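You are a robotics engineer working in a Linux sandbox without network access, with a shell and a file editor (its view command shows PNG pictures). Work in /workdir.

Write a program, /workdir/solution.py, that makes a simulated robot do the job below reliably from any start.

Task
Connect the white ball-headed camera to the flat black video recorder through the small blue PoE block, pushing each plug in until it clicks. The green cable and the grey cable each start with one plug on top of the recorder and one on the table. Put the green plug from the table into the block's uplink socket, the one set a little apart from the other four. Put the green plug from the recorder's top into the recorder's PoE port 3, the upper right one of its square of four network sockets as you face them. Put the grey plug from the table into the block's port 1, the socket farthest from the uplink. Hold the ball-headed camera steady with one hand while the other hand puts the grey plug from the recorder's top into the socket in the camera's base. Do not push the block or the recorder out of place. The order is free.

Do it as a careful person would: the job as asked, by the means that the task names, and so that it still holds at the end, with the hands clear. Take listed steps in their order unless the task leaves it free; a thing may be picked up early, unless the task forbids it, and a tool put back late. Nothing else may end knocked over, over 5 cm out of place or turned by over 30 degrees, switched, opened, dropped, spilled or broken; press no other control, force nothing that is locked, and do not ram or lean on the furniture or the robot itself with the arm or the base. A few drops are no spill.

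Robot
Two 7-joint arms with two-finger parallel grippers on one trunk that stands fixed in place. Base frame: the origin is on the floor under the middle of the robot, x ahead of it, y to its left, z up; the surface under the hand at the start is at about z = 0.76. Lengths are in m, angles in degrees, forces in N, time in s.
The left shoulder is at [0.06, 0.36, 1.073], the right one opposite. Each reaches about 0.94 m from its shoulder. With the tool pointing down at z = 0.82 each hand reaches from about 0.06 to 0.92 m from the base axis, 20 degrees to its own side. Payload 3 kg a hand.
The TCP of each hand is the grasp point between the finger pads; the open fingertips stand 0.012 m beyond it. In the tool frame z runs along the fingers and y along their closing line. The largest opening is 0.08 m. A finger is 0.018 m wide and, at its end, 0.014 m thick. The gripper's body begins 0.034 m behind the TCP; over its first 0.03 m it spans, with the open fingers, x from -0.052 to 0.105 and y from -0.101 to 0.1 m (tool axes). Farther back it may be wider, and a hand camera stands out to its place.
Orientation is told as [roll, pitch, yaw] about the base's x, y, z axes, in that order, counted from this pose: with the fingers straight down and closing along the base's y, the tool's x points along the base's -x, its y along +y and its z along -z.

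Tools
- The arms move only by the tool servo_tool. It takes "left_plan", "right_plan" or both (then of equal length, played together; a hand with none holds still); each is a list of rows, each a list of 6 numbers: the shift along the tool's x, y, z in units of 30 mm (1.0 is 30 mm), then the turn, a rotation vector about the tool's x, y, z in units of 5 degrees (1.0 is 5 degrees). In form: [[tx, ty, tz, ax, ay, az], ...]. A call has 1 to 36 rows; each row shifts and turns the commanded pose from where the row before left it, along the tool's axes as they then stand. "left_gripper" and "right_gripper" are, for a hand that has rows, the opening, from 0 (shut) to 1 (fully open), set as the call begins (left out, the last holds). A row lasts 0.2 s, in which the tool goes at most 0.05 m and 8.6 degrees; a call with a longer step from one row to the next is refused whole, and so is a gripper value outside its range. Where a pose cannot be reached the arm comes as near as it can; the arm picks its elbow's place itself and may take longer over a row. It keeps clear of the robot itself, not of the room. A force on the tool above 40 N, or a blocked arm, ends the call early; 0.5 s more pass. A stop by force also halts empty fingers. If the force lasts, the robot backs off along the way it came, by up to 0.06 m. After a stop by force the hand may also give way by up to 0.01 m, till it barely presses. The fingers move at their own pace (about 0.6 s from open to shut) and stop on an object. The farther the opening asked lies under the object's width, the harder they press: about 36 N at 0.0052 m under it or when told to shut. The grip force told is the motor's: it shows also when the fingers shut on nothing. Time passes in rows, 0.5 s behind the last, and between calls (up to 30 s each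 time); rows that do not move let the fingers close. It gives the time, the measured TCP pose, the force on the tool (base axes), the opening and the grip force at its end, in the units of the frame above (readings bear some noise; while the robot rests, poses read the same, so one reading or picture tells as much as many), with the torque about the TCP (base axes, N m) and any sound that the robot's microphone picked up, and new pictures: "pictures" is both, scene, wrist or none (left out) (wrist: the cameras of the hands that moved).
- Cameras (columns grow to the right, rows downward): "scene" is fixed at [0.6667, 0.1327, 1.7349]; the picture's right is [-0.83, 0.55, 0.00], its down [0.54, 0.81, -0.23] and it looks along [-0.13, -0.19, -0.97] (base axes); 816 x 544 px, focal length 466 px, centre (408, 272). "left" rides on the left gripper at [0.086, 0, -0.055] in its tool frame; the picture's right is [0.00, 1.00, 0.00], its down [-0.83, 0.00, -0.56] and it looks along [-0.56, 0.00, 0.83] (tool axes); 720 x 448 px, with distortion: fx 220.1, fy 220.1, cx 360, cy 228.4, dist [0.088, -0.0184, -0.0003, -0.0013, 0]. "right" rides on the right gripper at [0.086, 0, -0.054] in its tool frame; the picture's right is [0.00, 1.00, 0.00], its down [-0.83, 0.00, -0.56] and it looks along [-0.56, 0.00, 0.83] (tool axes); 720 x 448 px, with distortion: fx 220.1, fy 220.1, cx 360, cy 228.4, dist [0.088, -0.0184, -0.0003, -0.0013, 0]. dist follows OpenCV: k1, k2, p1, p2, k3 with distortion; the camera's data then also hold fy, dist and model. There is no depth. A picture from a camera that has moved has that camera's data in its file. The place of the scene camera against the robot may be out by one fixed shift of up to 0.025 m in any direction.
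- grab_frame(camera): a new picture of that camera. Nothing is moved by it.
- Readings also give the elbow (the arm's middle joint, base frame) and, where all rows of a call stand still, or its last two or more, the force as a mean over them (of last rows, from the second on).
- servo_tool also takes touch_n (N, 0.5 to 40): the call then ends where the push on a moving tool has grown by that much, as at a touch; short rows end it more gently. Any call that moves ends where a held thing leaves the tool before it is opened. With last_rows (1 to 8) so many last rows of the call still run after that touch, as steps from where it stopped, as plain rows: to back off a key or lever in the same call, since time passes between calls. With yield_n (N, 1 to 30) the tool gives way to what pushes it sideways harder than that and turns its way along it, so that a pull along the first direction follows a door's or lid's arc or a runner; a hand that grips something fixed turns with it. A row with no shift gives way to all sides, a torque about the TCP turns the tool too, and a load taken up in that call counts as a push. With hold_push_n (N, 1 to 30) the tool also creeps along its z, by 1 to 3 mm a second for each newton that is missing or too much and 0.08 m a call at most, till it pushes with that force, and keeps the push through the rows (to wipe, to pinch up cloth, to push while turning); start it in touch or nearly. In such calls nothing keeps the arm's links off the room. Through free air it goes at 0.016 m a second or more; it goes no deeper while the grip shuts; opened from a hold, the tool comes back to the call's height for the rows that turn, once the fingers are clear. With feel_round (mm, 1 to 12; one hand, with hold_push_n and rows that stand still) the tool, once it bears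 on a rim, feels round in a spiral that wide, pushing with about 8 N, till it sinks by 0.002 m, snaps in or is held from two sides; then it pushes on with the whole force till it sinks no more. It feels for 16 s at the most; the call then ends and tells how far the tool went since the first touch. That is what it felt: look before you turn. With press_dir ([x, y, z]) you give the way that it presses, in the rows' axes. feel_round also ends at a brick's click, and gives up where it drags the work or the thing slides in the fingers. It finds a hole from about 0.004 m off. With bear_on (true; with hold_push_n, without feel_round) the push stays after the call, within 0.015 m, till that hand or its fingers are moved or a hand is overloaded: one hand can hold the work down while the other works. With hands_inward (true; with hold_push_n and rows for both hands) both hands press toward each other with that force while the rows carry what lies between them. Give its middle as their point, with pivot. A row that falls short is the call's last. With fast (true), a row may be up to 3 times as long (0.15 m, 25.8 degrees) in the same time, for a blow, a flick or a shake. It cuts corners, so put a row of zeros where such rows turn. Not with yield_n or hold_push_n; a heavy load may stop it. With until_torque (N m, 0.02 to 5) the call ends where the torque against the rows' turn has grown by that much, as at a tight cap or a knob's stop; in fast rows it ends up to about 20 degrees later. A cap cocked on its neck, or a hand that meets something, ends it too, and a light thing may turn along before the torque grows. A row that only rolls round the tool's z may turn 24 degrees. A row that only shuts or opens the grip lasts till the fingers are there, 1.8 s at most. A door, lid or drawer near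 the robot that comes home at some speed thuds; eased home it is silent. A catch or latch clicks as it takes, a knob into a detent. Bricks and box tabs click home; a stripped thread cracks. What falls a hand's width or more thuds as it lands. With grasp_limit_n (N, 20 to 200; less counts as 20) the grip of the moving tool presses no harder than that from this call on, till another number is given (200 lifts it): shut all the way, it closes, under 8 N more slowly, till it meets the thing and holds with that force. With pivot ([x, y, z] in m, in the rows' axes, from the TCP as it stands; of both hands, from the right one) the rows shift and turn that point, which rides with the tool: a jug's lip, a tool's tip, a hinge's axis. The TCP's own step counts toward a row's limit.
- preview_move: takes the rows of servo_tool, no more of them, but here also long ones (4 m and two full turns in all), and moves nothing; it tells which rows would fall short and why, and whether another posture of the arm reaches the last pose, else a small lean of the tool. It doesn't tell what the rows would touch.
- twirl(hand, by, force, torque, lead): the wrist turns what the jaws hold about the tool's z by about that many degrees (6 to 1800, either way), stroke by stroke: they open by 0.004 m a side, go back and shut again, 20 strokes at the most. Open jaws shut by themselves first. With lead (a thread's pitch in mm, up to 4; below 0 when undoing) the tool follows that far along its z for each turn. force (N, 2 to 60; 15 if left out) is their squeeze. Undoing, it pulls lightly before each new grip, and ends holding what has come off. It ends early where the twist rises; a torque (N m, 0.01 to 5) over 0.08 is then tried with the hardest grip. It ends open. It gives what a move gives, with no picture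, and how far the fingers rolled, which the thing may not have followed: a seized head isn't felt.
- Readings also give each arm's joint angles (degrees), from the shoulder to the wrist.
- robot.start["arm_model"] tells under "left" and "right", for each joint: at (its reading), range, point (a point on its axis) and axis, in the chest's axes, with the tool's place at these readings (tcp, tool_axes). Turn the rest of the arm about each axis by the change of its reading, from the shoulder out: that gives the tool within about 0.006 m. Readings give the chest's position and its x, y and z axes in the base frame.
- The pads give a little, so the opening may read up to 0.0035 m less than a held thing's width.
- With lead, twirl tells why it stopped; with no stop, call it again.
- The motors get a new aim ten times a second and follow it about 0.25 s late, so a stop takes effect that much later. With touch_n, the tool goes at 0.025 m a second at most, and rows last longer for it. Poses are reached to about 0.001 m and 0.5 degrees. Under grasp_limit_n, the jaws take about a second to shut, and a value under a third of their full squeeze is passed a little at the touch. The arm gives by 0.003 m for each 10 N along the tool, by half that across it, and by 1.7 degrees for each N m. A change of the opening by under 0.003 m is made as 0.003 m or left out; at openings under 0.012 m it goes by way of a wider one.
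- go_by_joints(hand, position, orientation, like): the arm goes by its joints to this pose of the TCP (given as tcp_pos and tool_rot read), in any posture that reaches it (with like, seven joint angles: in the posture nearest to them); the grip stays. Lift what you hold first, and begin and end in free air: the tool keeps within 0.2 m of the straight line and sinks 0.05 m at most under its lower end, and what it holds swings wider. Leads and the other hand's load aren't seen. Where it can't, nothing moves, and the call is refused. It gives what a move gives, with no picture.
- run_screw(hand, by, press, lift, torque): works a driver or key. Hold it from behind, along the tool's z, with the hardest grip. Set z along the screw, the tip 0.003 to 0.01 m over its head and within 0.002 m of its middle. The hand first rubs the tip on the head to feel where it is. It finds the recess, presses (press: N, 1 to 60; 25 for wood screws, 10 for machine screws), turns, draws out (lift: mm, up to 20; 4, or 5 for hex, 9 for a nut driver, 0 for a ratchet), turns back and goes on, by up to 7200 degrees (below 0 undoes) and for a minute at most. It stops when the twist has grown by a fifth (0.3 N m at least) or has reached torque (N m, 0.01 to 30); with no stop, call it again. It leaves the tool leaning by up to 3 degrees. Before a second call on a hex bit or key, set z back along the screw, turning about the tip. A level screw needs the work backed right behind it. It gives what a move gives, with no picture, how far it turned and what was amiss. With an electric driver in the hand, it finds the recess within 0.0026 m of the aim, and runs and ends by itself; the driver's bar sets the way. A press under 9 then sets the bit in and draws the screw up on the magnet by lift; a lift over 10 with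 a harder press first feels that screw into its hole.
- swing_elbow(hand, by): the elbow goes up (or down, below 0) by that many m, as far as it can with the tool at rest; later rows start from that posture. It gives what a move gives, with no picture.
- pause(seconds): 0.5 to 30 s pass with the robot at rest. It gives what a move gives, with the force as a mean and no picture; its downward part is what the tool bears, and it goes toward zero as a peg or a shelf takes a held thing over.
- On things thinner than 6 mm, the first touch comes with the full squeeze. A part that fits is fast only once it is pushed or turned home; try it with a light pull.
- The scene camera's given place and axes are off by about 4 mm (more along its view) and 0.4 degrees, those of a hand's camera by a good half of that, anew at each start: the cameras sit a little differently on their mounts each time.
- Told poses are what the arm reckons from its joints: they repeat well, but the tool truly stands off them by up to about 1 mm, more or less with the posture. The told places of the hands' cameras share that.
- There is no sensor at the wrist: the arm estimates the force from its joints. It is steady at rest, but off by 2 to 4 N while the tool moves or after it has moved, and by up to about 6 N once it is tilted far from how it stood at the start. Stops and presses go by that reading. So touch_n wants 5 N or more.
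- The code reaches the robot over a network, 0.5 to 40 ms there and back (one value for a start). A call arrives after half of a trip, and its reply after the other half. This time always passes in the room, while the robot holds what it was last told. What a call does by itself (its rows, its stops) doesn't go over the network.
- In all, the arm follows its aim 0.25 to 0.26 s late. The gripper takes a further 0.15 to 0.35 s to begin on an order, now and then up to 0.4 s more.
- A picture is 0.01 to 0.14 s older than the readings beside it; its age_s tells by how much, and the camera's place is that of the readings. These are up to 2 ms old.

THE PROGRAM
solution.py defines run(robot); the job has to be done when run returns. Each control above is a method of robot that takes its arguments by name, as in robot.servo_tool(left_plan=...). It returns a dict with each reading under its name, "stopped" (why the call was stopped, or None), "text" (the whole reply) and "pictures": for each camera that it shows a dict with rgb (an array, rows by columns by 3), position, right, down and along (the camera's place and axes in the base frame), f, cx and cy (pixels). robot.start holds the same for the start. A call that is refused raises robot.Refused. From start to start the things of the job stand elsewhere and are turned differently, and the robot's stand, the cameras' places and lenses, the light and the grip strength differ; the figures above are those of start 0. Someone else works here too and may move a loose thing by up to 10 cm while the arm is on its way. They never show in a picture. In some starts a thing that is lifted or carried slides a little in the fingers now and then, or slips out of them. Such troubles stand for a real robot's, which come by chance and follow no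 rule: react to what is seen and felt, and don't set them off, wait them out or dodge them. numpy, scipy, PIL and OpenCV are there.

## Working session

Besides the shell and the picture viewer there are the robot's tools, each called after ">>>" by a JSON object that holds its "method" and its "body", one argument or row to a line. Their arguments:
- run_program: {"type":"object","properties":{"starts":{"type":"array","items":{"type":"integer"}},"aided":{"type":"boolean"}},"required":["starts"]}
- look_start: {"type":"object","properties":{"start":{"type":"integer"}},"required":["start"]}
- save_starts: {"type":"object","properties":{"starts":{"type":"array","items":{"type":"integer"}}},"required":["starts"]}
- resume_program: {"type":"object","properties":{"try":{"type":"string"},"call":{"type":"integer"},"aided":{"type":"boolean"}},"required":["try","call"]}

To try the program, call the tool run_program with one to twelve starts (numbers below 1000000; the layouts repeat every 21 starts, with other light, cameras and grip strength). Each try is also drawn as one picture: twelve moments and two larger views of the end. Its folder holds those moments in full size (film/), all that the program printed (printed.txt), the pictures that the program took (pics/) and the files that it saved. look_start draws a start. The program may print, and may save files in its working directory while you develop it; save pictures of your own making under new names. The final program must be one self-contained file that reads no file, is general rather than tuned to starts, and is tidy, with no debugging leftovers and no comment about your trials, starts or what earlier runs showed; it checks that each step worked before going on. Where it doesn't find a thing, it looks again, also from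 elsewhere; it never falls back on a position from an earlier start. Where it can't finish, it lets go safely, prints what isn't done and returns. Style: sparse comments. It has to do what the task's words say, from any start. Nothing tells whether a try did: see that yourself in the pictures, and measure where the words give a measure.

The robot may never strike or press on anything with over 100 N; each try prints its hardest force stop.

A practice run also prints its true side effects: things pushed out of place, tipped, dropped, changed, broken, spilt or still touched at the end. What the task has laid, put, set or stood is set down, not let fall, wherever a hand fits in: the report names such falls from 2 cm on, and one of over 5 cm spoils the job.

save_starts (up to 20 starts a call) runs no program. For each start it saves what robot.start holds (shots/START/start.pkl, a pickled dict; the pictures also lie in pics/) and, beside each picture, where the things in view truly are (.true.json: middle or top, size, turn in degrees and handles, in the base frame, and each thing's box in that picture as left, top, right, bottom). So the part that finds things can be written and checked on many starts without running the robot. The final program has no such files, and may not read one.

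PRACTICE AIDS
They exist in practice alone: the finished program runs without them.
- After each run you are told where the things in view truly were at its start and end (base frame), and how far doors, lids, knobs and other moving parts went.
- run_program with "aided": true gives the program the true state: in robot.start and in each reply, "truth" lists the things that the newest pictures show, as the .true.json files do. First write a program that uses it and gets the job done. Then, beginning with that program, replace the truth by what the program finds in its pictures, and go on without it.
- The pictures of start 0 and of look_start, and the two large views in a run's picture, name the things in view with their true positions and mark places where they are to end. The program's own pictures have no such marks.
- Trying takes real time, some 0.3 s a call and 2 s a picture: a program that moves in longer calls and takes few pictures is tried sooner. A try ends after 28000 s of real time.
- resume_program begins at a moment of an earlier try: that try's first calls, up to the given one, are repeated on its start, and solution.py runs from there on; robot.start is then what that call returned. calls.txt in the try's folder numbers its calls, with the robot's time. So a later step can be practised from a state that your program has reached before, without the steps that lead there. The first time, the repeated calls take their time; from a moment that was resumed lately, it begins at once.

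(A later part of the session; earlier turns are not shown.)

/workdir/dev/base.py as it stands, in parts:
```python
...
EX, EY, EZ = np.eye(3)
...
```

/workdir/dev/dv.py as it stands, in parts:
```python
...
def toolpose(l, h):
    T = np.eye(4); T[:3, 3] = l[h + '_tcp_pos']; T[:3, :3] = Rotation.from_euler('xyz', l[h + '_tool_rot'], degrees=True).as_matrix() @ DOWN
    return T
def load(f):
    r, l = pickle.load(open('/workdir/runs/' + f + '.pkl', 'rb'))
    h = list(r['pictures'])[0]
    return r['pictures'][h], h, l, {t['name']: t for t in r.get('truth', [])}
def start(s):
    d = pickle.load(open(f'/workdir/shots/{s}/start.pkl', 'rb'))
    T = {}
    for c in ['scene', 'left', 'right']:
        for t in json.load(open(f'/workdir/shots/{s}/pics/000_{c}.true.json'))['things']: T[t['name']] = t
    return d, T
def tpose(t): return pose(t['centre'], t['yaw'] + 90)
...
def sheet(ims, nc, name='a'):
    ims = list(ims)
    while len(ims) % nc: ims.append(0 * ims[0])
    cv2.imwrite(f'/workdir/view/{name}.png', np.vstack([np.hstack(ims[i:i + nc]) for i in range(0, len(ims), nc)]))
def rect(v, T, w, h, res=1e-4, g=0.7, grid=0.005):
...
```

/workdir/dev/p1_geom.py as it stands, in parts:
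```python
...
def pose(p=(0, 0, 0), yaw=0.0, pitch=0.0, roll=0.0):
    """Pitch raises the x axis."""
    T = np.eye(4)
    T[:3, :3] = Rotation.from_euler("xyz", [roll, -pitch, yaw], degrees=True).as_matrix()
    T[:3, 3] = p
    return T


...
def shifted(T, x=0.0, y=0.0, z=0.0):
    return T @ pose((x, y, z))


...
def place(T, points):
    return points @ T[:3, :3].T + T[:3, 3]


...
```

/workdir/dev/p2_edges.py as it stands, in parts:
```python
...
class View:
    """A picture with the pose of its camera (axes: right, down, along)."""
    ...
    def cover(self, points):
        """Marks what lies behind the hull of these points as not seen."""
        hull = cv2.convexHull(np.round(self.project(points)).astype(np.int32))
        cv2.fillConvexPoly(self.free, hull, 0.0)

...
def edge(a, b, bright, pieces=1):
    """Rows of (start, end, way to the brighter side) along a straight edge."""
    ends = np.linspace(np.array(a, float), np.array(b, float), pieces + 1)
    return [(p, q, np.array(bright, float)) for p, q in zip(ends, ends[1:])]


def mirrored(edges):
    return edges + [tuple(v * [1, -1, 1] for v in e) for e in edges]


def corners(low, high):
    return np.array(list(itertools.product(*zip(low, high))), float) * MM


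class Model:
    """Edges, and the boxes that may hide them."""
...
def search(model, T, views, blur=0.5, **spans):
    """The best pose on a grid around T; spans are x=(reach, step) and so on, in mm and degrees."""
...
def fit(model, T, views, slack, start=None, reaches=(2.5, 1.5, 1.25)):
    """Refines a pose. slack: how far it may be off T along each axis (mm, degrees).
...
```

```bash
cd /workdir && cat dev/p1_geom.py dev/p2_edges.py dev/dv.py
```

```text
"""Wires a turret camera to a video recorder through a PoE block.

Things are found in the hand cameras' pictures by fitting edge models of their shapes. A pose is a
4x4 matrix; a thing's x axis is the way a plug goes in, its z axis is up. Models are in millimetres.
"""
import itertools

import cv2
import numpy as np
from scipy.spatial.transform import Rotation

MM = 0.001
EX, EY, EZ = np.eye(3)
DOWN = np.diag([-1.0, 1.0, -1.0])
HANDS = ("left", "right")


# ---------------------------------------------------------------- poses

def pose(p=(0, 0, 0), yaw=0.0, pitch=0.0, roll=0.0):
    """Pitch raises the x axis."""
    T = np.eye(4)
    T[:3, :3] = Rotation.from_euler("xyz", [roll, -pitch, yaw], degrees=True).as_matrix()
    T[:3, 3] = p
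    return T


def tool(p=(0, 0, 0), yaw=0.0, lean=0.0, roll=0.0):
    """Fingers down, leaning forward by lean."""
    T = pose(p, yaw, lean, roll)
    T[:3, :3] = T[:3, :3] @ DOWN
    return T


def shifted(T, x=0.0, y=0.0, z=0.0):
    return T @ pose((x, y, z))


def raised(T, z):
    return pose((0, 0, z)) @ T


def angles(T):
    """Yaw, pitch and roll as pose() takes them."""
    roll, pitch, yaw = Rotation.from_matrix(T[:3, :3]).as_euler("xyz", degrees=True)
    return yaw, -pitch, roll


def heading(T):
    return np.degrees(np.arctan2(T[1, 0], T[0, 0]))


def level(T):
    return pose(T[:3, 3], heading(T))


def wrap(angle):
    return (angle + 180.0) % 360.0 - 180.0


def inv(T):
    return np.linalg.inv(T)


def place(T, points):
    return points @ T[:3, :3].T + T[:3, 3]


def apart(A, B):
    return float(np.linalg.norm(A[:3, 3] - B[:3, 3]))


def turn_between(A, B):
    return float(np.degrees(Rotation.from_matrix(A[:3, :3].T @ B[:3, :3]).magnitude()))


def nudges(q):
    """Poses from rows of (x, y, z in mm, roll, pitch, yaw in degrees)."""
    q = np.atleast_2d(q)
    T = np.tile(np.eye(4), (len(q), 1, 1))
    T[:, :3, :3] = Rotation.from_euler("xyz", q[:, 3:] * [1, -1, 1], degrees=True).as_matrix()
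    T[:, :3, 3] = q[:, :3] * MM
    return T


# ---------------------------------------------------------------- pictures and edge fitting

class View:
    """A picture with the pose of its camera (axes: right, down, along)."""

    def __init__(self, picture, camera=None):
        if camera is None:
            u, _, v = np.linalg.svd(np.array([picture[k] for k in ("right", "down", "along")], float).T)
            camera = pose(picture["position"])
            camera[:3, :3] = u @ v
        self.camera = camera
        self.rgb = np.asarray(picture["rgb"], np.float32)
        self.focal = np.array([picture["f"], picture.get("fy", picture["f"])])
        self.centre = np.array([picture["cx"], picture["cy"]])
        self.dist = np.asarray(picture.get("dist", np.zeros(5)), float)
        self.grey = cv2.GaussianBlur(self.rgb @ np.float32([0.3, 0.55, 0.15]), (0, 0), 0.6)
        self.free = np.ones(self.grey.shape, np.float32)
        self.slopes = {}

    def project(self, points):
        q = (points - self.camera[:3, 3]) @ self.camera[:3, :3]
        depth = np.maximum(q[..., 2], 1e-3)
        x, y = q[..., 0] / depth, q[..., 1] / depth
        r = np.minimum(x * x + y * y, 4.0)
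        k1, k2, p1, p2 = self.dist[:4]
        gain = 1 + r * (k1 + r * k2)
        u = x * gain + 2 * p1 * x * y + p2 * (r + 2 * x * x)
        v = y * gain + 2 * p2 * x * y + p1 * (r + 2 * y * y)
        return np.clip(np.stack([u, v], -1) * self.focal + self.centre, -5000, 5000)

    def cover(self, points):
        """Marks what lies behind the hull of these points as not seen."""
        hull = cv2.convexHull(np.round(self.project(points)).astype(np.int32))
        cv2.fillConvexPoly(self.free, hull, 0.0)

    def slope(self, blur):
        """The brightness gradient, squashed to a length below one."""
        if blur not in self.slopes:
            image = cv2.GaussianBlur(np.sqrt(self.grey + 10), (0, 0), blur)
            g = np.dstack([cv2.Sobel(image, -1, 1, 0), cv2.Sobel(image, -1, 0, 1)]) / 8
            self.slopes[blur] = g / (np.linalg.norm(g, axis=2, keepdims=True) + 0.25 / (0.5 + blur))
        return self.slopes[blur]


def sample(image, uv, how=cv2.INTER_LINEAR):
    flat = uv.reshape(-1, 2).astype(np.float32)
    padded = np.zeros((-(-len(flat) // 1024) * 1024, 2), np.float32)
    padded[:len(flat)] = flat
    values = cv2.remap(image, padded.reshape(-1, 1024, 2), None, how)
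    return values.reshape(len(padded), -1)[:len(flat)].reshape(uv.shape[:-1] + image.shape[2:])


def edge(a, b, bright, pieces=1):
    """Rows of (start, end, way to the brighter side) along a straight edge."""
    ends = np.linspace(np.array(a, float), np.array(b, float), pieces + 1)
    return [(p, q, np.array(bright, float)) for p, q in zip(ends, ends[1:])]


def mirrored(edges):
    return edges + [tuple(v * [1, -1, 1] for v in e) for e in edges]


def corners(low, high):
    return np.array(list(itertools.product(*zip(low, high))), float) * MM


class Model:
    """Edges, and the boxes that may hide them."""

    def __init__(self, edges, boxes=()):
        self.edges = np.array(edges) * MM
        self.boxes = np.array(boxes, float).reshape(-1, 2, 3) * MM

    def seen(self, T, view):
        eye = place(inv(T), view.camera[:3, 3])
        middle = self.edges[:, :2].mean(1)
        way = eye - middle + 1e-9
        t = (self.boxes[:, :, None] - middle) / way
        enter, leave = t.min(1).max(2), t.max(1).min(2)
        return self.edges[~((enter < leave) & (enter > 0) & (enter < 1)).any(0)]


def in_picture(edges, T, view):
    """Middles, half spans and bright-side normals, in pixels, of edges at one pose or many."""
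    R, p = T[..., :3, :3], T[..., None, :3, 3]
    middle = edges[:, :2].mean(1)
    a, b, c = (view.project(v @ np.swapaxes(R, -1, -2) + p) for v in (edges[:, 0], edges[:, 1], middle + edges[:, 2]))
    middle, half = (a + b) / 2, (b - a) / 2
    normal = half[..., ::-1] * [1, -1] / (np.linalg.norm(half, axis=-1, keepdims=True) + 1e-9)
    return middle, half, normal * np.sign(((c - middle) * normal).sum(-1, keepdims=True))


def agreement(model, poses, views, blur=0.5):
    """For each pose, how well the pictures bear out the model's edges, from -1 to 1."""
    total, count = np.zeros(len(poses)), np.zeros(len(poses))
    for view in views:
        edges = model.seen(poses[len(poses) // 2], view)
        for i in range(0, len(poses), 4000):
            middle, half, normal = in_picture(edges, poses[i:i + 4000], view)
            for along in (-0.5, 0.5):
                uv = middle + along * half
                free = sample(view.free, uv)
                total[i:i + 4000] += (free * (sample(view.slope(blur), uv) * normal).sum(-1)).sum(-1)
                count[i:i + 4000] += free.sum(-1)
    return total / np.maximum(count, len(model.edges))


def search(model, T, views, blur=0.5, **spans):
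    """The best pose on a grid around T; spans are x=(reach, step) and so on, in mm and degrees."""
    axes = []
    for name in ("x", "y", "z", "roll", "pitch", "yaw"):
        reach, step = spans.get(name, (0, 1))
        axes.append(np.arange(-round(reach / step), round(reach / step) + 1) * step)
    poses = T @ nudges(np.stack(np.meshgrid(*axes, indexing="ij"), -1).reshape(-1, 6))
    scores = agreement(model, poses, views, blur)
    return poses[scores.argmax()], scores.max()


def find_edges(edges, T, view, reach):
    """Where each edge truly lies in the picture, with its normal and a weight."""
    middle, half, normal = in_picture(edges, T, view)
    steps = np.arange(-reach - 0.75, reach + 0.76, 0.25)
    uv = (middle[:, None, None] + np.linspace(-0.85, 0.85, 7)[:, None, None] * half[:, None, None]
          + steps[:, None] * normal[:, None, None])
    profile = sample(view.grey, uv, cv2.INTER_CUBIC).mean(1)
    slope, steps = profile[:, 4:] - profile[:, :-4], steps[2:-2]
    inner = slope[:, 1:-1]
    peaks = np.where((inner >= slope[:, :-2]) & (inner >= slope[:, 2:]), inner, 0)
    peaks = peaks * np.exp(-0.5 * (steps[1:-1] / reach) ** 2)
    k, rows = peaks.argmax(1) + 1, np.arange(len(edges))
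    before, top, after = slope[rows, k - 1], slope[rows, k], slope[rows, k + 1]
    offset = steps[k] + 0.125 * np.clip((after - before) / np.maximum(2 * top - before - after, 1e-6), -1, 1)
    contrast = np.maximum(peaks.max(1), 0) / np.sqrt(np.maximum(profile[rows, k + 2], 0) + 20)
    length = 2 * np.linalg.norm(half, axis=1)
    free = sample(view.free, uv[:, ::3, len(steps) // 2 + 2]).min(1) > 0.99
    weight = contrast ** 2 / (contrast ** 2 + 0.5) * np.minimum(length / 6, 1) * free
    return middle + offset[:, None] * normal, normal, weight, free


def fit(model, T, views, slack, start=None, reaches=(2.5, 1.5, 1.25)):
    """Refines a pose. slack: how far it may be off T along each axis (mm, degrees).

    Gives the pose and the share of the visible edges that were found in place."""
    slack = np.maximum(np.array(slack, float), 1e-4)
    q = np.zeros(6)
    if start is not None:
        D = inv(T) @ start
        q = np.r_[D[:3, 3] / MM, angles(D)[::-1]]
    probes = np.vstack([np.zeros(6), 0.01 * np.eye(6)])
    for reach in reaches:
        now = T @ nudges(q)[0]
        sets = [(view, model.seen(now, view)) for view in views]
        found = [find_edges(edges, now, view, reach) for view, edges in sets]
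        target, normal, weight, free = (np.concatenate(part) for part in zip(*found))
        for _ in range(4):
            poses = T @ nudges(q + probes)
            middle = np.concatenate([in_picture(edges, poses, view)[0] for view, edges in sets], 1)
            miss = ((middle - target) * normal).sum(-1)
            J = (miss[1:] - miss[0]).T / 0.01
            w = weight / (1 + (miss[0] / (0.3 * reach)) ** 2) / 0.25 ** 2
            q = q - np.linalg.solve(J.T @ (w[:, None] * J) + np.diag(slack ** -2), J.T @ (w * miss[0]) + q / slack ** 2)
    good = (np.abs(miss[0]) < 0.8) & (weight > 0.15)
    return T @ nudges(q)[0], good.sum() / max(free.sum(), len(model.edges) / 2)


import pickle, json, glob, sys, time
import re
for _f in sorted(glob.glob('/workdir/dev/p[0-9]_*.py')): exec(compile(open(_f).read(), _f, 'exec'))
def toolpose(l, h):
    T = np.eye(4); T[:3, 3] = l[h + '_tcp_pos']; T[:3, :3] = Rotation.from_euler('xyz', l[h + '_tool_rot'], degrees=True).as_matrix() @ DOWN
    return T
def load(f):
    r, l = pickle.load(open('/workdir/runs/' + f + '.pkl', 'rb'))
    h = list(r['pictures'])[0]
    return r['pictures'][h], h, l, {t['name']: t for t in r.get('truth', [])}
def start(s):
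    d = pickle.load(open(f'/workdir/shots/{s}/start.pkl', 'rb'))
    T = {}
    for c in ['scene', 'left', 'right']:
        for t in json.load(open(f'/workdir/shots/{s}/pics/000_{c}.true.json'))['things']: T[t['name']] = t
    return d, T
def tpose(t): return pose(t['centre'], t['yaw'] + 90)
def draw(view, items, centre, w, h, s, g=0.8):
    x, y = int(centre[0] - w / 2), int(centre[1] - h / 2)
    M = np.array([[s, 0, -s * x], [0, s, -s * y]], float)
    im = cv2.warpAffine((255 * (view.rgb[:, :, ::-1] / 255.) ** g).astype(np.uint8), M, (int(w * s), int(h * s)), flags=cv2.INTER_CUBIC)
    for model, T, col in items:
        m, hf, n = in_picture(model.seen(T, view), T, view)
        for a, b in zip(m - hf, m + hf):
            cv2.line(im, tuple(np.round((a - [x, y]) * s * 16).astype(int)), tuple(np.round((b - [x, y]) * s * 16).astype(int)), col, 1, cv2.LINE_AA, 4)
    return np.ascontiguousarray(im[::-1, ::-1])
def sheet(ims, nc, name='a'):
    ims = list(ims)
    while len(ims) % nc: ims.append(0 * ims[0])
    cv2.imwrite(f'/workdir/view/{name}.png', np.vstack([np.hstack(ims[i:i + nc]) for i in range(0, len(ims), nc)]))
def rect(v, T, w, h, res=1e-4, g=0.7, grid=0.005):
    U, V = np.meshgrid((np.arange(round(w / res)) * res - w / 2), (h / 2 - np.arange(round(h / res)) * res))
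    uv = v.project(place(T, np.dstack([U, V, 0 * U])))
    im = np.clip(sample(v.rgb, uv, cv2.INTER_CUBIC)[:, :, ::-1], 0, 255)
    im = (255 * (im / 255.) ** g).astype(np.uint8)
    if grid:
        for k in range(-40, 41):
            for j in range(-40, 41):
                cv2.circle(im, (int(round((k * grid + w / 2) / res)), int(round((h / 2 - j * grid) / res))), 1 if k and j else 2, (0, 0, 255) if k and j else (0, 255, 255), -1)
    return im
np.set_printoptions(suppress=True, precision=2, linewidth=200)
```

```bash
cd /workdir && cat dev/base.py dev/e4.py dev/e5.py dev/t_fing.py
```

```text
import time
import numpy as np
import cv2
from scipy.spatial.transform import Rotation as Rot

DOWN = np.diag([-1.0, 1.0, -1.0])
EX, EY, EZ = np.eye(3)


def rot(axis, deg):
    return Rot.from_rotvec(np.asarray(axis, float) * np.radians(deg)).as_matrix()


def pose(p, R=None):
    T = np.eye(4)
    T[:3, 3] = p
    if R is not None:
        T[:3, :3] = R
    return T


def tool(p, yaw=0.0, lean=0.0, roll=0.0):
    return pose(p, rot(EZ, yaw) @ rot(EY, -lean) @ rot(EX, roll) @ DOWN)


def rows_between(A, B, step=0.04, turn=8.0, n=None):
    rv = Rot.from_matrix(A[:3, :3].T @ B[:3, :3]).as_rotvec()
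    d = B[:3, 3] - A[:3, 3]
    n = n or max(1, int(np.ceil(max(np.linalg.norm(d) / step, np.degrees(np.linalg.norm(rv)) / turn))))
    rows = []
    for i in range(n):
        R = A[:3, :3] @ Rot.from_rotvec(rv * i / n).as_matrix()
        rows.append([float(v) for v in np.r_[R.T @ d / n / 0.03, np.degrees(rv) / n / 5]])
    return rows


class Bot:
    def __init__(self, robot):
        self.robot = robot
        self.last = robot.start
        self.aim = {h: self.at(h) for h in ('left', 'right')}
        self.n = 0

    def at(self, h):
        return pose(self.last[h + '_tcp_pos'], Rot.from_euler('xyz', self.last[h + '_tool_rot'], degrees=True).as_matrix() @ DOWN)

    def go(self, h, *targets, grip=None, step=0.04, turn=8.0, still=0, **kw):
        A = self.aim[h]
        rows = []
        for B in targets:
            rows += rows_between(A, B, step, turn)
            A = B
        rows += [[0.0] * 6] * still
        if grip is not None:
            kw[h + '_gripper'] = grip
        while rows:
            self.last = self.robot.servo_tool(**{h + '_plan': rows[:36]}, **kw)
            rows = rows[36:]
            if self.last['stopped']:
                break
        r = self.last
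        err = self.at(h)[:3, 3] - A[:3, 3]
        ang = np.degrees(Rot.from_matrix(self.at(h)[:3, :3] @ A[:3, :3].T).magnitude())
        self.aim[h] = self.at(h) if r['stopped'] or np.linalg.norm(err) > 0.006 else A
        print('go', h, 't', r['t'], 'want', np.round(A[:3, 3], 4), 'err', np.round(err * 1000, 1), round(ang, 1), 'F', r[h + '_force'], 'w', r[h + '_width'], r['stopped'] or '', r.get('heard', ''))
        if np.linalg.norm(err) > 0.006: print(r['text'][:300])
        return r

    def snap(self, cam, name):
        import pickle
        r = self.robot.grab_frame(camera=cam)
        pickle.dump((r, self.last), open(name + '.pkl', 'wb'))
        return r


def truth(r):
    return {t['name']: t for t in r.get('truth', [])}


def shift(T, x=0.0, y=0.0, z=0.0):
    return T @ pose([x, y, z])


def up(T, z):
    return pose([0, 0, z]) @ T
KNOWN = {}
def look(b, cam, name, *names):
    T = truth(b.snap(cam, name)); KNOWN.update(T)
    for n in names:
        t = T.get(n)
        print('   ', name, n, t and (t['centre'], t.get('yaw'), t.get('tilt'), t.get('now')))

def frame(n):
    t = KNOWN[n]
    return pose(t['centre'], rot(EZ, t['yaw'] + 90))

def plug_in(b, h, tag, plug, port, lean=25, before=None):
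    G = tool([-0.0065, 0, 0.0107], 0, lean)
    b.go(h, up(frame(plug) @ G, 0.07), grip=0.4)
    look(b, h, tag + '0', plug)
    P = frame(plug)
    b.go(h, up(P @ G, 0.025))
    look(b, h, tag + '1', plug)
    b.go(h, P @ G, step=0.012)
    look(b, h, tag + '2', plug)
    b.go(h, grip=0.0, still=4)
    look(b, h, tag + '3', plug)
    S = shift(frame(port), -0.018, 0, -0.001)
    hi = max(P[2, 3], S[2, 3]) + 0.03
    b.go(h, up(P @ G, hi - P[2, 3]), up(shift(S, -0.05) @ G, hi - S[2, 3]), step=0.02)
    look(b, h, tag + '4', plug, port)
    if before: before()
    S = shift(frame(port), -0.018, 0, -0.001)
    b.go(h, shift(S, -0.04, 0, 0.012) @ G, step=0.02)
    look(b, h, tag + '5', plug, port)
    b.go(h, shift(S, -0.02) @ G, step=0.01)
    look(b, h, tag + '6', plug, port)
    b.go(h, shift(S, -0.006) @ G, step=0.003)
    look(b, h, tag + '7', plug, port)
    for x in np.arange(-0.003, 0.008, 0.001):
        if b.go(h, shift(S, x) @ G).get('heard'): break
    look(b, h, tag + '8', plug, port)
    b.go(h, grip=0.25, still=4)
    b.go(h, up(b.aim[h], 0.06))
    look(b, h, tag + '9', plug, port)

def run(robot):
    b = Bot(robot)
    KNOWN.update(truth(robot.start))
    plug_in(b, 'left', 'a', 'second green network plug', 'poe block uplink port')
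    plug_in(b, 'left', 'b', 'second grey network plug', 'first poe block port')
    b.go('left', tool([0.55, 0.25, 1.0]))
    b.go('right', tool([0.55, -0.25, 0.9]))
    look(b, 'right', 'x')
    plug_in(b, 'right', 'c', 'first green network plug', 'third poe port')
    b.go('right', up(b.aim['right'], 0.04))
    def hold():
        C = shift(frame('turret camera'), 0.007)
        C[2, 3] = 0.823
        H = C @ tool([0, 0, 0], -180, 10)
        b.go('left', tool([0.6, 0.25, 0.97], -90), tool([0.65, 0.2, 0.95], -175), grip=1)
        b.go('left', up(H, 0.08))
        look(b, 'left', 'h0')
        b.go('left', H, step=0.02)
        look(b, 'left', 'h1')
        b.go('left', grip=0, still=4)
        look(b, 'left', 'h2', 'turret camera', 'turret camera head')
        look(b, 'scene', 'h3')
        print(b.last['left_joint angles'])
    plug_in(b, 'right', 'd', 'first grey network plug', 'turret camera network port', before=hold)
    b.go('left', grip=1, still=4)
    b.go('left', up(b.aim['left'], 0.1))
KNOWN = {}
def look(b, cam, name, plug=None):
    T = truth(b.snap(cam, name)); KNOWN.update(T)
    t = T.get(plug)
    if t:
        A = b.at(cam)
        print('  REL', name, np.round(1000 * A[:3, :3].T @ (np.array(t['centre']) - A[:3, 3]), 1), t['yaw'], t['tilt'], b.last[cam + '_width'])

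def frame(n):
    t = KNOWN[n]
    return pose(t['centre'], rot(EZ, t['yaw'] + 90))

def grip_pose(lean):
    a = np.radians(lean)
    return tool([-0.0065, 0, 0.012 * np.cos(a) + 0.009 * np.sin(a) - 0.004], 0, lean)

def carry(b, h, tag, plug, port, lean):
    G = grip_pose(lean)
    P = frame(plug)
    b.go(h, P @ tool([0.0, 0, 0.08], 0, 0), grip=1)
    look(b, h, tag + '0', plug)
    P = frame(plug)
    b.go(h, P @ tool([0.02, 0, 0.035], 0, 0))
    look(b, h, tag + '1', plug)
    P = frame(plug)
    b.go(h, up(P @ G, 0.015), P @ G, step=0.02, grip=0.4)
    look(b, h, tag + '2', plug)
    b.go(h, grip=0.0, still=4)
    look(b, h, tag + '3', plug)
    S = shift(frame(port), -0.018, 0, -0.001)
    hi = max(P[2, 3], S[2, 3]) + 0.03
    b.go(h, up(P @ G, hi - P[2, 3]), up(shift(S, -0.05) @ G, hi - S[2, 3]), step=0.02)
    look(b, h, tag + '4', plug)
    S = shift(frame(port), -0.018, 0, -0.001)
    b.go(h, shift(S, -0.025, 0, 0.022) @ G, step=0.02)
    look(b, h, tag + '5', plug)
    b.go(h, shift(S, -0.035) @ G, step=0.02)
    look(b, h, tag + '6', plug)
    b.go(h, shift(S, -0.016) @ G, step=0.01)
    look(b, h, tag + '7', plug)
    b.go(h, shift(S, -0.05) @ G, up(shift(S, -0.05) @ G, hi - S[2, 3]), up(P @ G, hi - P[2, 3]), up(P @ G, 0.003), step=0.03)
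    look(b, h, tag + '8', plug)
    b.go(h, grip=0.3, still=3)
    b.go(h, up(b.aim[h], 0.08))

def run(robot):
    b = Bot(robot)
    KNOWN.update(truth(robot.start))
    b.go('left', tool([0.62, 0.22, 1.0], 0, -8))
    b.go('right', tool([0.62, -0.2, 1.0], 0, -8))
    look(b, 'left', 's0'); look(b, 'right', 's1'); look(b, 'scene', 's2')
    far = KNOWN['poe block uplink port']['centre'][0] > 0.92
    S = frame('poe block uplink port')
    b.go('left', S @ tool([-0.06, 0.045, 0.06], 0, 25 if far else 10))
    look(b, 'left', 's3')
    carry(b, 'left', 'b', 'second grey network plug', 'first poe block port', 30 if far else 15)
    b.go('left', tool([0.55, 0.3, 1.0]))
    if 'third poe port' not in KNOWN:
        b.go('right', frame('first green network plug') @ tool([-0.1, 0.09, 0.08])); look(b, 'right', 'x')
    b.go('right', frame('third poe port') @ tool([-0.05, 0.0, 0.07], 0, 10), grip=1)
    look(b, 'right', 's4')
    carry(b, 'right', 'c', 'first green network plug', 'third poe port', 12)
    C = frame('turret camera')
    b.go('right', tool(C[:3, 3] + [0, -0.1, 0.15]), tool(C[:3, 3] + [0.07, 0, 0.15]), grip=1)
    look(b, 'right', 's5')
    if abs(KNOWN['turret camera']['yaw'] + 90) < 30:
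        carry(b, 'right', 'd', 'first grey network plug', 'turret camera network port', 18)
exec(open('/workdir/dev/dv.py').read())
par = dict(y1=8.8, y2=13.8, z3=10.5, z4=-4.5, y5=15.5, y6=25.0, y7=25.5)
def fingers(w, p):
    h = w / MM / 2; x = 8.7
    e = edge((x, h + p['y1'], -3), (x, h + p['y1'], 9), EY, 3)
    e += edge((x, h + p['y2'], -3), (x, h + p['y2'], 9), -EY, 2)
    e += edge((x, h + 9.5, p['z3']), (x, h + 13, p['z3']), -EZ, 1)
    e += edge((-7, h + 8.5, p['z4']), (7, h + 8.5, p['z4']), EY - EZ, 3)
    e += edge((9.5, h + p['y5'], -5.5), (9.5, h + p['y6'], -19.5), -EY, 3)
    e += edge((10, h + p['y7'], -22), (10, h + p['y7'], -28), -EY, 1)
    return Model(mirrored(e))
data = []
for s in range(21):
    d, _ = start(s)
    for h in HANDS: data.append((View(d['pictures'][h]), toolpose(d, h), d[h + '_width']))
from scipy.optimize import least_squares
Ts = []
for v, T, w in data:
    m = fingers(w, par)
    F, sc = search(m, T, [v], 1.2, x=(7, 1.4), y=(7, 0.7), z=(7, 0.7))
    Ts.append(F)
for it in range(4):
    res = []; Q = []
    for i, (v, T, w) in enumerate(data):
        m = fingers(w, par)
        F, sc = fit(m, T, [v], (2.5, 2.5, 2.5, .3, .3, .3), Ts[i]); Ts[i] = F
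        tg, n, wt, fr = find_edges(m.edges, F, v, 2)
        res.append((tg, n, wt, F, v, w, T)); D = inv(T) @ F; Q.append(np.r_[D[:3, 3] / MM, angles(D), sc])
    Q = np.array(Q); print('mean', Q.mean(0), 'std', Q.std(0), 'min score', Q[:, 6].min())
    def f(x):
        p = dict(zip(par, x[:len(par)])); out = []
        for tg, n, wt, F, v, w, T in res:
            out.append(((in_picture(fingers(w, p).edges, F @ nudges(-Q.mean(0)[[0, 1, 2, 5, 4, 3]] * [1, 0, 1, 0, 1, 0])[0], v)[0] - tg) * n).sum(1) * np.sqrt(wt))
        return np.concatenate(out)
    r = least_squares(f, list(par.values()), loss='cauchy', f_scale=0.4)
    par = dict(zip(par, np.round(r.x, 2))); print({k: float(v) for k, v in par.items()})
    R = r.fun.reshape(len(res), -1); print(np.median(R, 0)[:13], '\n', np.median(np.abs(R), 0)[:13])
print(Q[:12])
```

View /workdir/start0/pics/000_scene.png

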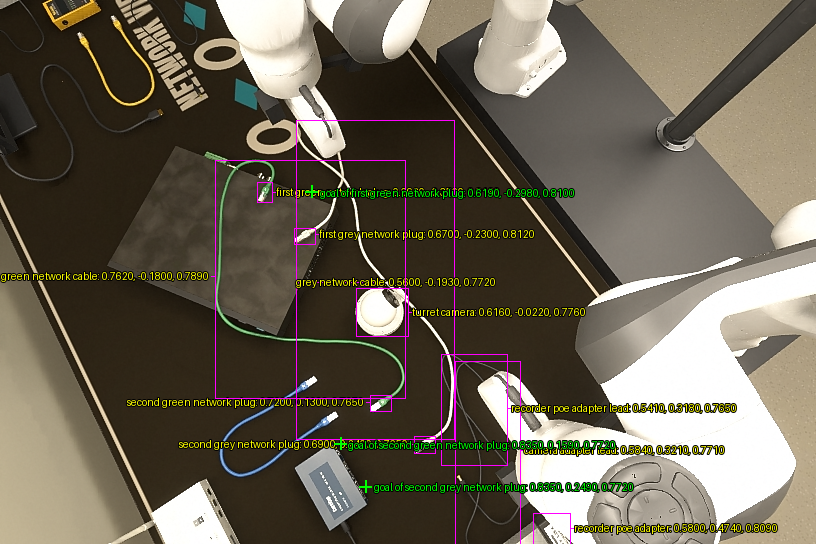

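```bash
cd /workdir && cat > /tmp/a.py <<'E'
exec(open('/workdir/dev/dv.py').read())
ims=[]
for f in ['007_start0/s0','007_start0/s1','007_start8/s0','007_start8/s1']:
    p,h,l,t=load(f); ims.append(np.ascontiguousarray(p['rgb'][::-1,::-1,::-1]))
sheet(ims,2)
for s in range(21):
    d,T=start(s)
    print(s, [(k.replace('network plug','').replace('turret camera','tc')[:14], np.round(T[k]['centre'][:2],3).tolist(), round(T[k]['yaw']+90)) for k in T if k in ('first green network plug','second green network plug','first grey network plug','second grey network plug','turret camera','poe block uplink port','third poe port')])
print(list(T))
E
python3 /tmp/a.py
```

```text
0 [('second green ', [0.72, 0.13], 0), ('poe block upli', [0.843, 0.159], 0), ('first green ', [0.692, -0.356], 35), ('third poe port', [0.625, -0.294], 35), ('second grey ', [0.69, 0.24], 0), ('tc', [0.616, -0.022], 5), ('first grey ', [0.67, -0.23], 0)]
1 [('second green ', [0.72, 0.13], 0), ('poe block upli', [0.843, 0.159], 0), ('first green ', [0.691, -0.356], 35), ('third poe port', [0.625, -0.294], 35), ('second grey ', [0.69, 0.24], 0), ('tc', [0.604, -0.022], 175), ('first grey ', [0.67, -0.23], -1)]
2 [('second green ', [0.72, 0.28], 0), ('poe block upli', [0.843, 0.309], 0), ('first green ', [0.691, -0.206], 35), ('third poe port', [0.625, -0.144], 35), ('second grey ', [0.69, 0.39], 0), ('tc', [0.651, 0.135], 6), ('first grey ', [0.67, -0.08], 0)]
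3 [('second green ', [0.77, 0.18], 0), ('poe block upli', [0.893, 0.209], 0), ('first green ', [0.741, -0.306], 35), ('third poe port', [0.675, -0.244], 35), ('second grey ', [0.74, 0.29], 0), ('tc', [0.68, 0.029], 10), ('first grey ', [0.72, -0.18], 0)]
4 [('second green ', [0.82, 0.18], 0), ('poe block upli', [0.943, 0.209], 0), ('first green ', [0.792, -0.306], 35), ('third poe port', [0.725, -0.244], 35), ('second grey ', [0.79, 0.29], 0), ('tc', [0.71, 0.02], 0), ('first grey ', [0.77, -0.18], 0)]
5 [('second green ', [0.77, 0.23], 0), ('poe block upli', [0.893, 0.259], 0), ('first green ', [0.741, -0.256], 35), ('third poe port', [0.675, -0.194], 35), ('second grey ', [0.741, 0.34], 0), ('tc', [0.671, 0.086], -13), ('first grey ', [0.72, -0.13], 0)]
6 [('second green ', [0.72, 0.23], 0), ('poe block upli', [0.843, 0.259], 0), ('first green ', [0.692, -0.256], 35), ('second grey ', [0.69, 0.34], 0), ('tc', [0.61, 0.07], 0), ('first grey ', [0.67, -0.13], 0)]
7 [('second green ', [0.77, 0.28], 0), ('poe block upli', [0.893, 0.309], 0), ('first green ', [0.742, -0.206], 35), ('second grey ', [0.74, 0.39], 0), ('tc', [0.66, 0.12], 0), ('first grey ', [0.72, -0.08], 0)]
8 [('second green ', [0.72, 0.13], 0), ('poe block upli', [0.843, 0.159], 0), ('first green ', [0.692, -0.356], 35), ('third poe port', [0.625, -0.294], 35), ('second grey ', [0.69, 0.24], 0), ('tc', [0.625, -0.01], -73), ('first grey ', [0.67, -0.23], 0)]
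9 [('second green ', [0.77, 0.18], 0), ('poe block upli', [0.893, 0.209], 0), ('first green ', [0.742, -0.306], 35), ('second grey ', [0.74, 0.29], 0), ('tc', [0.66, 0.02], 0), ('first grey ', [0.72, -0.18], 0)]
10 [('second green ', [0.72, 0.23], 0), ('poe block upli', [0.843, 0.259], 0), ('first green ', [0.692, -0.256], 35), ('second grey ', [0.69, 0.34], 0), ('tc', [0.635, 0.084], 9), ('first grey ', [0.67, -0.13], 0)]
11 [('second green ', [0.77, 0.18], 0), ('poe block upli', [0.893, 0.209], 0), ('first green ', [0.742, -0.306], 35), ('second grey ', [0.74, 0.29], 0), ('tc', [0.66, 0.02], 0), ('first grey ', [0.72, -0.18], 0)]
12 [('second green ', [0.82, 0.18], 0), ('poe block upli', [0.943, 0.209], 0), ('first green ', [0.792, -0.306], 35), ('third poe port', [0.725, -0.244], 35), ('second grey ', [0.79, 0.29], 0), ('tc', [0.71, 0.02], 0), ('first grey ', [0.77, -0.18], 0)]
13 [('second green ', [0.77, 0.28], 0), ('poe block upli', [0.893, 0.309], 0), ('first green ', [0.742, -0.206], 35), ('third poe port', [0.675, -0.144], 35), ('second grey ', [0.74, 0.39], 0), ('tc', [0.66, 0.12], 0), ('first grey ', [0.72, -0.08], 0)]
14 [('second green ', [0.72, 0.18], 0), ('poe block upli', [0.843, 0.209], 0), ('first green ', [0.692, -0.306], 35), ('second grey ', [0.69, 0.29], 0), ('tc', [0.61, 0.02], 0), ('first grey ', [0.67, -0.18], 0)]
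15 [('second green ', [0.77, 0.28], 0), ('poe block upli', [0.893, 0.309], 0), ('first green ', [0.742, -0.206], 35), ('third poe port', [0.675, -0.144], 35), ('second grey ', [0.74, 0.39], 0), ('tc', [0.66, 0.12], 0), ('first grey ', [0.72, -0.08], 0)]
16 [('second green ', [0.72, 0.18], 0), ('poe block upli', [0.843, 0.209], 0), ('first green ', [0.692, -0.306], 35), ('third poe port', [0.625, -0.244], 35), ('second grey ', [0.69, 0.29], 0), ('tc', [0.61, 0.02], 0), ('first grey ', [0.67, -0.18], 0)]
17 [('second green ', [0.72, 0.18], 0), ('poe block upli', [0.843, 0.209], 0), ('first green ', [0.692, -0.306], 35), ('third poe port', [0.625, -0.244], 35), ('second grey ', [0.69, 0.29], 0), ('tc', [0.61, 0.02], 0), ('first grey ', [0.67, -0.18], 0)]
18 [('second green ', [0.72, 0.18], 0), ('poe block upli', [0.843, 0.209], 0), ('first green ', [0.692, -0.306], 35), ('third poe port', [0.625, -0.244], 35), ('second grey ', [0.69, 0.29], 0), ('tc', [0.61, 0.02], 0), ('first grey ', [0.67, -0.18], 0)]
19 [('second green ', [0.72, 0.18], 0), ('poe block upli', [0.843, 0.209], 0), ('first green ', [0.692, -0.306], 35), ('third poe port', [0.625, -0.244], 35), ('second grey ', [0.69, 0.29], 0), ('tc', [0.61, 0.02], 0), ('first grey ', [0.67, -0.18], 0)]
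20 [('second green ', [0.72, 0.18], 0), ('poe block upli', [0.843, 0.209], 0), ('first green ', [0.692, -0.306], 35), ('second grey ', [0.69, 0.29], 0), ('tc', [0.61, 0.02], 0), ('first grey ', [0.67, -0.18], 0)]
['second green network plug', 'poe block uplink port', 'first green network plug', 'second grey network plug', 'first poe block port', 'turret camera', 'first grey network plug', 'turret camera network port', 'second grey network plug latch', 'camera adapter lead', 'first grey network plug latch', 'recorder poe adapter lead', 'second green network plug latch', 'turret camera head', 'first green network plug latch', 'camera power plug']
```

View /workdir/view/a.png

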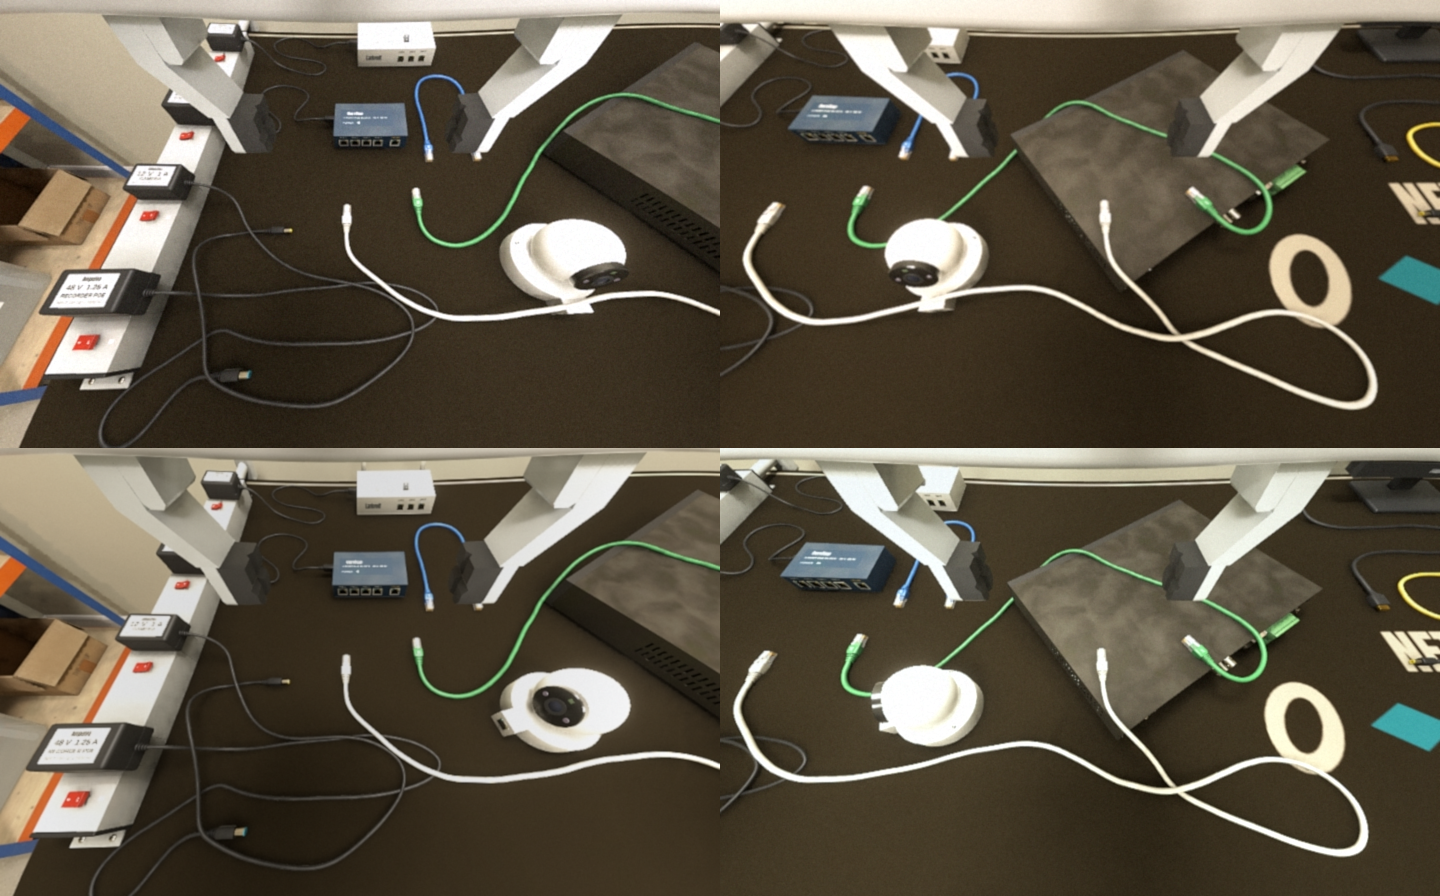

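```bash
cd /workdir && cat > dev/p3_hand.py <<'E'
# ---------------------------------------------------------------- the hand cameras

def finger_model(width):
    h = width / MM / 2
    return Model(mirrored(
        edge((8.7, h + 9.73, -3), (8.7, h + 9.73, 9), EY, 3)
        + edge((8.7, h + 14.76, -3), (8.7, h + 14.76, 9), -EY, 2)
        + edge((8.7, h + 9.5, 10.45), (8.7, h + 13, 10.45), -EZ)
        + edge((-7, h + 8.5, -5.17), (7, h + 8.5, -5.17), EY - EZ, 3)
        + edge((9.5, h + 15.44, -5.5), (9.5, h + 24.91, -19.5), -EY, 3)
        + edge((10, h + 25.96, -22), (10, h + 25.96, -28), -EY)))


class Eye:
    """A hand camera, its seat on the hand measured from the open fingers in its own picture."""

    def __init__(self, picture, hand_pose, width):
        view, model = View(picture), finger_model(width)
        guess, _ = search(model, hand_pose, [view], 1.2, x=(7, 1.4), y=(7, 0.7), z=(7, 0.7))
        seen, self.share = fit(model, hand_pose, [view], (2.5, 2.5, 2.5, 0.3, 0.3, 0.3), guess)
        self.told = inv(hand_pose) @ view.camera
        self.seat = inv(seen) @ view.camera

    def view(self, picture, width):
        hand = View.told_camera(picture) @ inv(self.told)
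        view = View(picture, hand @ self.seat)
        view.hand = hand
        h = width / MM / 2
        for side in (1, -1):
            tip = corners((-9.5, h - 0.8, -7), (9.5, h + 16, 12.5)) * [1, side, 1]
            arm = corners((-11, h + 8, -7), (11, h + 17, -5)) * [1, side, 1]
            root = corners((-13, h + 5, -36), (13, h + 28, -19)) * [1, side, 1]
            view.cover(place(hand, tip))
            view.cover(place(hand, np.vstack([arm, root])))
        view.cover(place(hand, corners((-50, -100, -36), (45, 100, -33))))
        return view


E
python3 - <<'E'
import re
s=open('/workdir/dev/p2_edges.py').read()
old=s[s.index("    def __init__(self, picture, camera=None):"):s.index("        self.rgb = np.asarray")]
new='''    def __init__(self, picture, camera=None):
        self.camera = self.told_camera(picture) if camera is None else camera
'''
s=s.replace(old,new)
s=s.replace('''    def project(self, points):''','''    @staticmethod
    def told_camera(picture):
        u, _, v = np.linalg.svd(np.array([picture[k] for k in ("right", "down", "along")], float).T)
        camera = pose(picture["position"])
        camera[:3, :3] = u @ v
        return camera

    def project(self, points):''')
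open('/workdir/dev/p2_edges.py','w').write(s)
E
cat >> dev/dv.py <<'E'
_eyes = {}
def eye(s, h):
    if (s, h) not in _eyes:
        d, _ = start(s); _eyes[s, h] = Eye(d['pictures'][h], toolpose(d, h), d[h + '_width'])
    return _eyes[s, h]
def cv(f):
    """calibrated view, last reading, truth"""
    p, h, l, t = load(f)
    s = int(re.search(r'start(\d+)', f).group(1))
    return eye(s, h).view(p, l[h + '_width']), l, t
E
cat > /tmp/a.py <<'E'
exec(open('/workdir/dev/dv.py').read())
ims=[]
for f in ['007_start0/s0','007_start17/b2','007_start17/b7','007_start9/c6']:
    v,l,t=cv(f)
    p,h,_,_=load(f)
    print(f, np.round((inv(toolpose(l,h))@v.hand)[:3,3]/MM,2), p['position'], p['right'], p.get('age_s'))
    im=v.rgb*(0.6+0.4*v.free[...,None])+np.array([60,0,0])*(1-v.free[...,None])
    ims.append(np.ascontiguousarray(np.clip(im,0,255).astype(np.uint8)[::-1,::-1,::-1]))
sheet(ims,2)
E
python3 /tmp/a.py
```

```text
007_start0/s0 [-0.25  0.12  0.13] [0.54 0.22 1.07] [-0.  1.  0.] 0.097
007_start17/b2 [-0.05 -0.27  0.14] [0.59 0.29 0.81] [-0.  1.  0.] 0.041
007_start17/b7 [ 0.09 -0.06 -0.11] [0.7  0.3  0.81] [-0.  1.  0.] 0.024
007_start9/c6 [-0.16 -0.04 -0.3 ] [ 0.55 -0.33  0.84] [-0.58  0.82  0.  ] 0.089
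```

View /workdir/view/a.png

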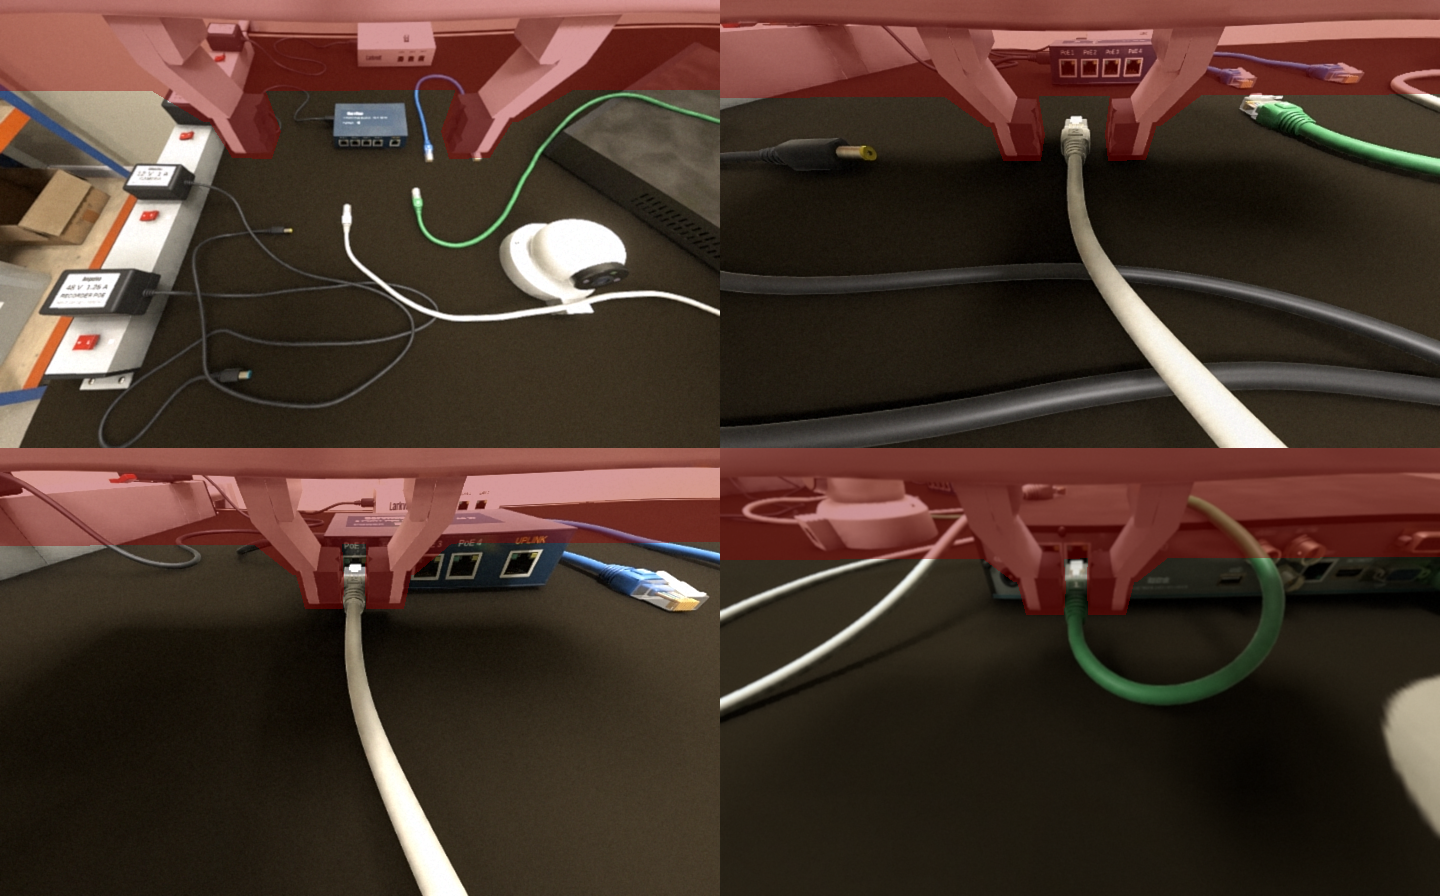

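```bash
cd /workdir && sed -i 's/corners((-50, -100, -36), (45, 100, -33))/corners((-50, -100, -36), (14, 100, -34))/' dev/p3_hand.py && cat > /tmp/a.py <<'E'
exec(open('/workdir/dev/dv.py').read())
FACE=np.eye(4); FACE[:3,:3]=np.array([[0,0,-1],[-1,0,0],[0,1,0]],float)
ims=[]
for s in [17,0,8,9]:
    v,l,t=cv(f'007_start{s}/s3')
    P=tpose(t['poe block uplink port']); print(t['poe block uplink port'], t.get('first poe block port',{}).get('centre'))
    ims.append(rect(v, shifted(P,-0.0075,0.043,0.002)@FACE, 0.14,0.036))
sheet(ims,1)
E
python3 /tmp/a.py
```

```text
{'name': 'poe block uplink port', 'centre': [0.843, 0.209, 0.774], 'size': [0.016, 0.013, 0.015], 'yaw': -90.0, 'tilt': 90, 'foot_top_z': [0.768, 0.781]} [0.843, 0.299, 0.774]
{'name': 'poe block uplink port', 'centre': [0.843, 0.159, 0.774], 'size': [0.016, 0.013, 0.015], 'yaw': -90.0, 'tilt': 90, 'foot_top_z': [0.768, 0.781]} [0.843, 0.249, 0.774]
{'name': 'poe block uplink port', 'centre': [0.843, 0.159, 0.774], 'size': [0.016, 0.013, 0.015], 'yaw': -90.0, 'tilt': 90, 'foot_top_z': [0.768, 0.781]} [0.843, 0.249, 0.774]
{'name': 'poe block uplink port', 'centre': [0.893, 0.209, 0.774], 'size': [0.016, 0.013, 0.015], 'yaw': -90.0, 'tilt': 90, 'foot_top_z': [0.768, 0.781]} [0.893, 0.299, 0.774]
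```

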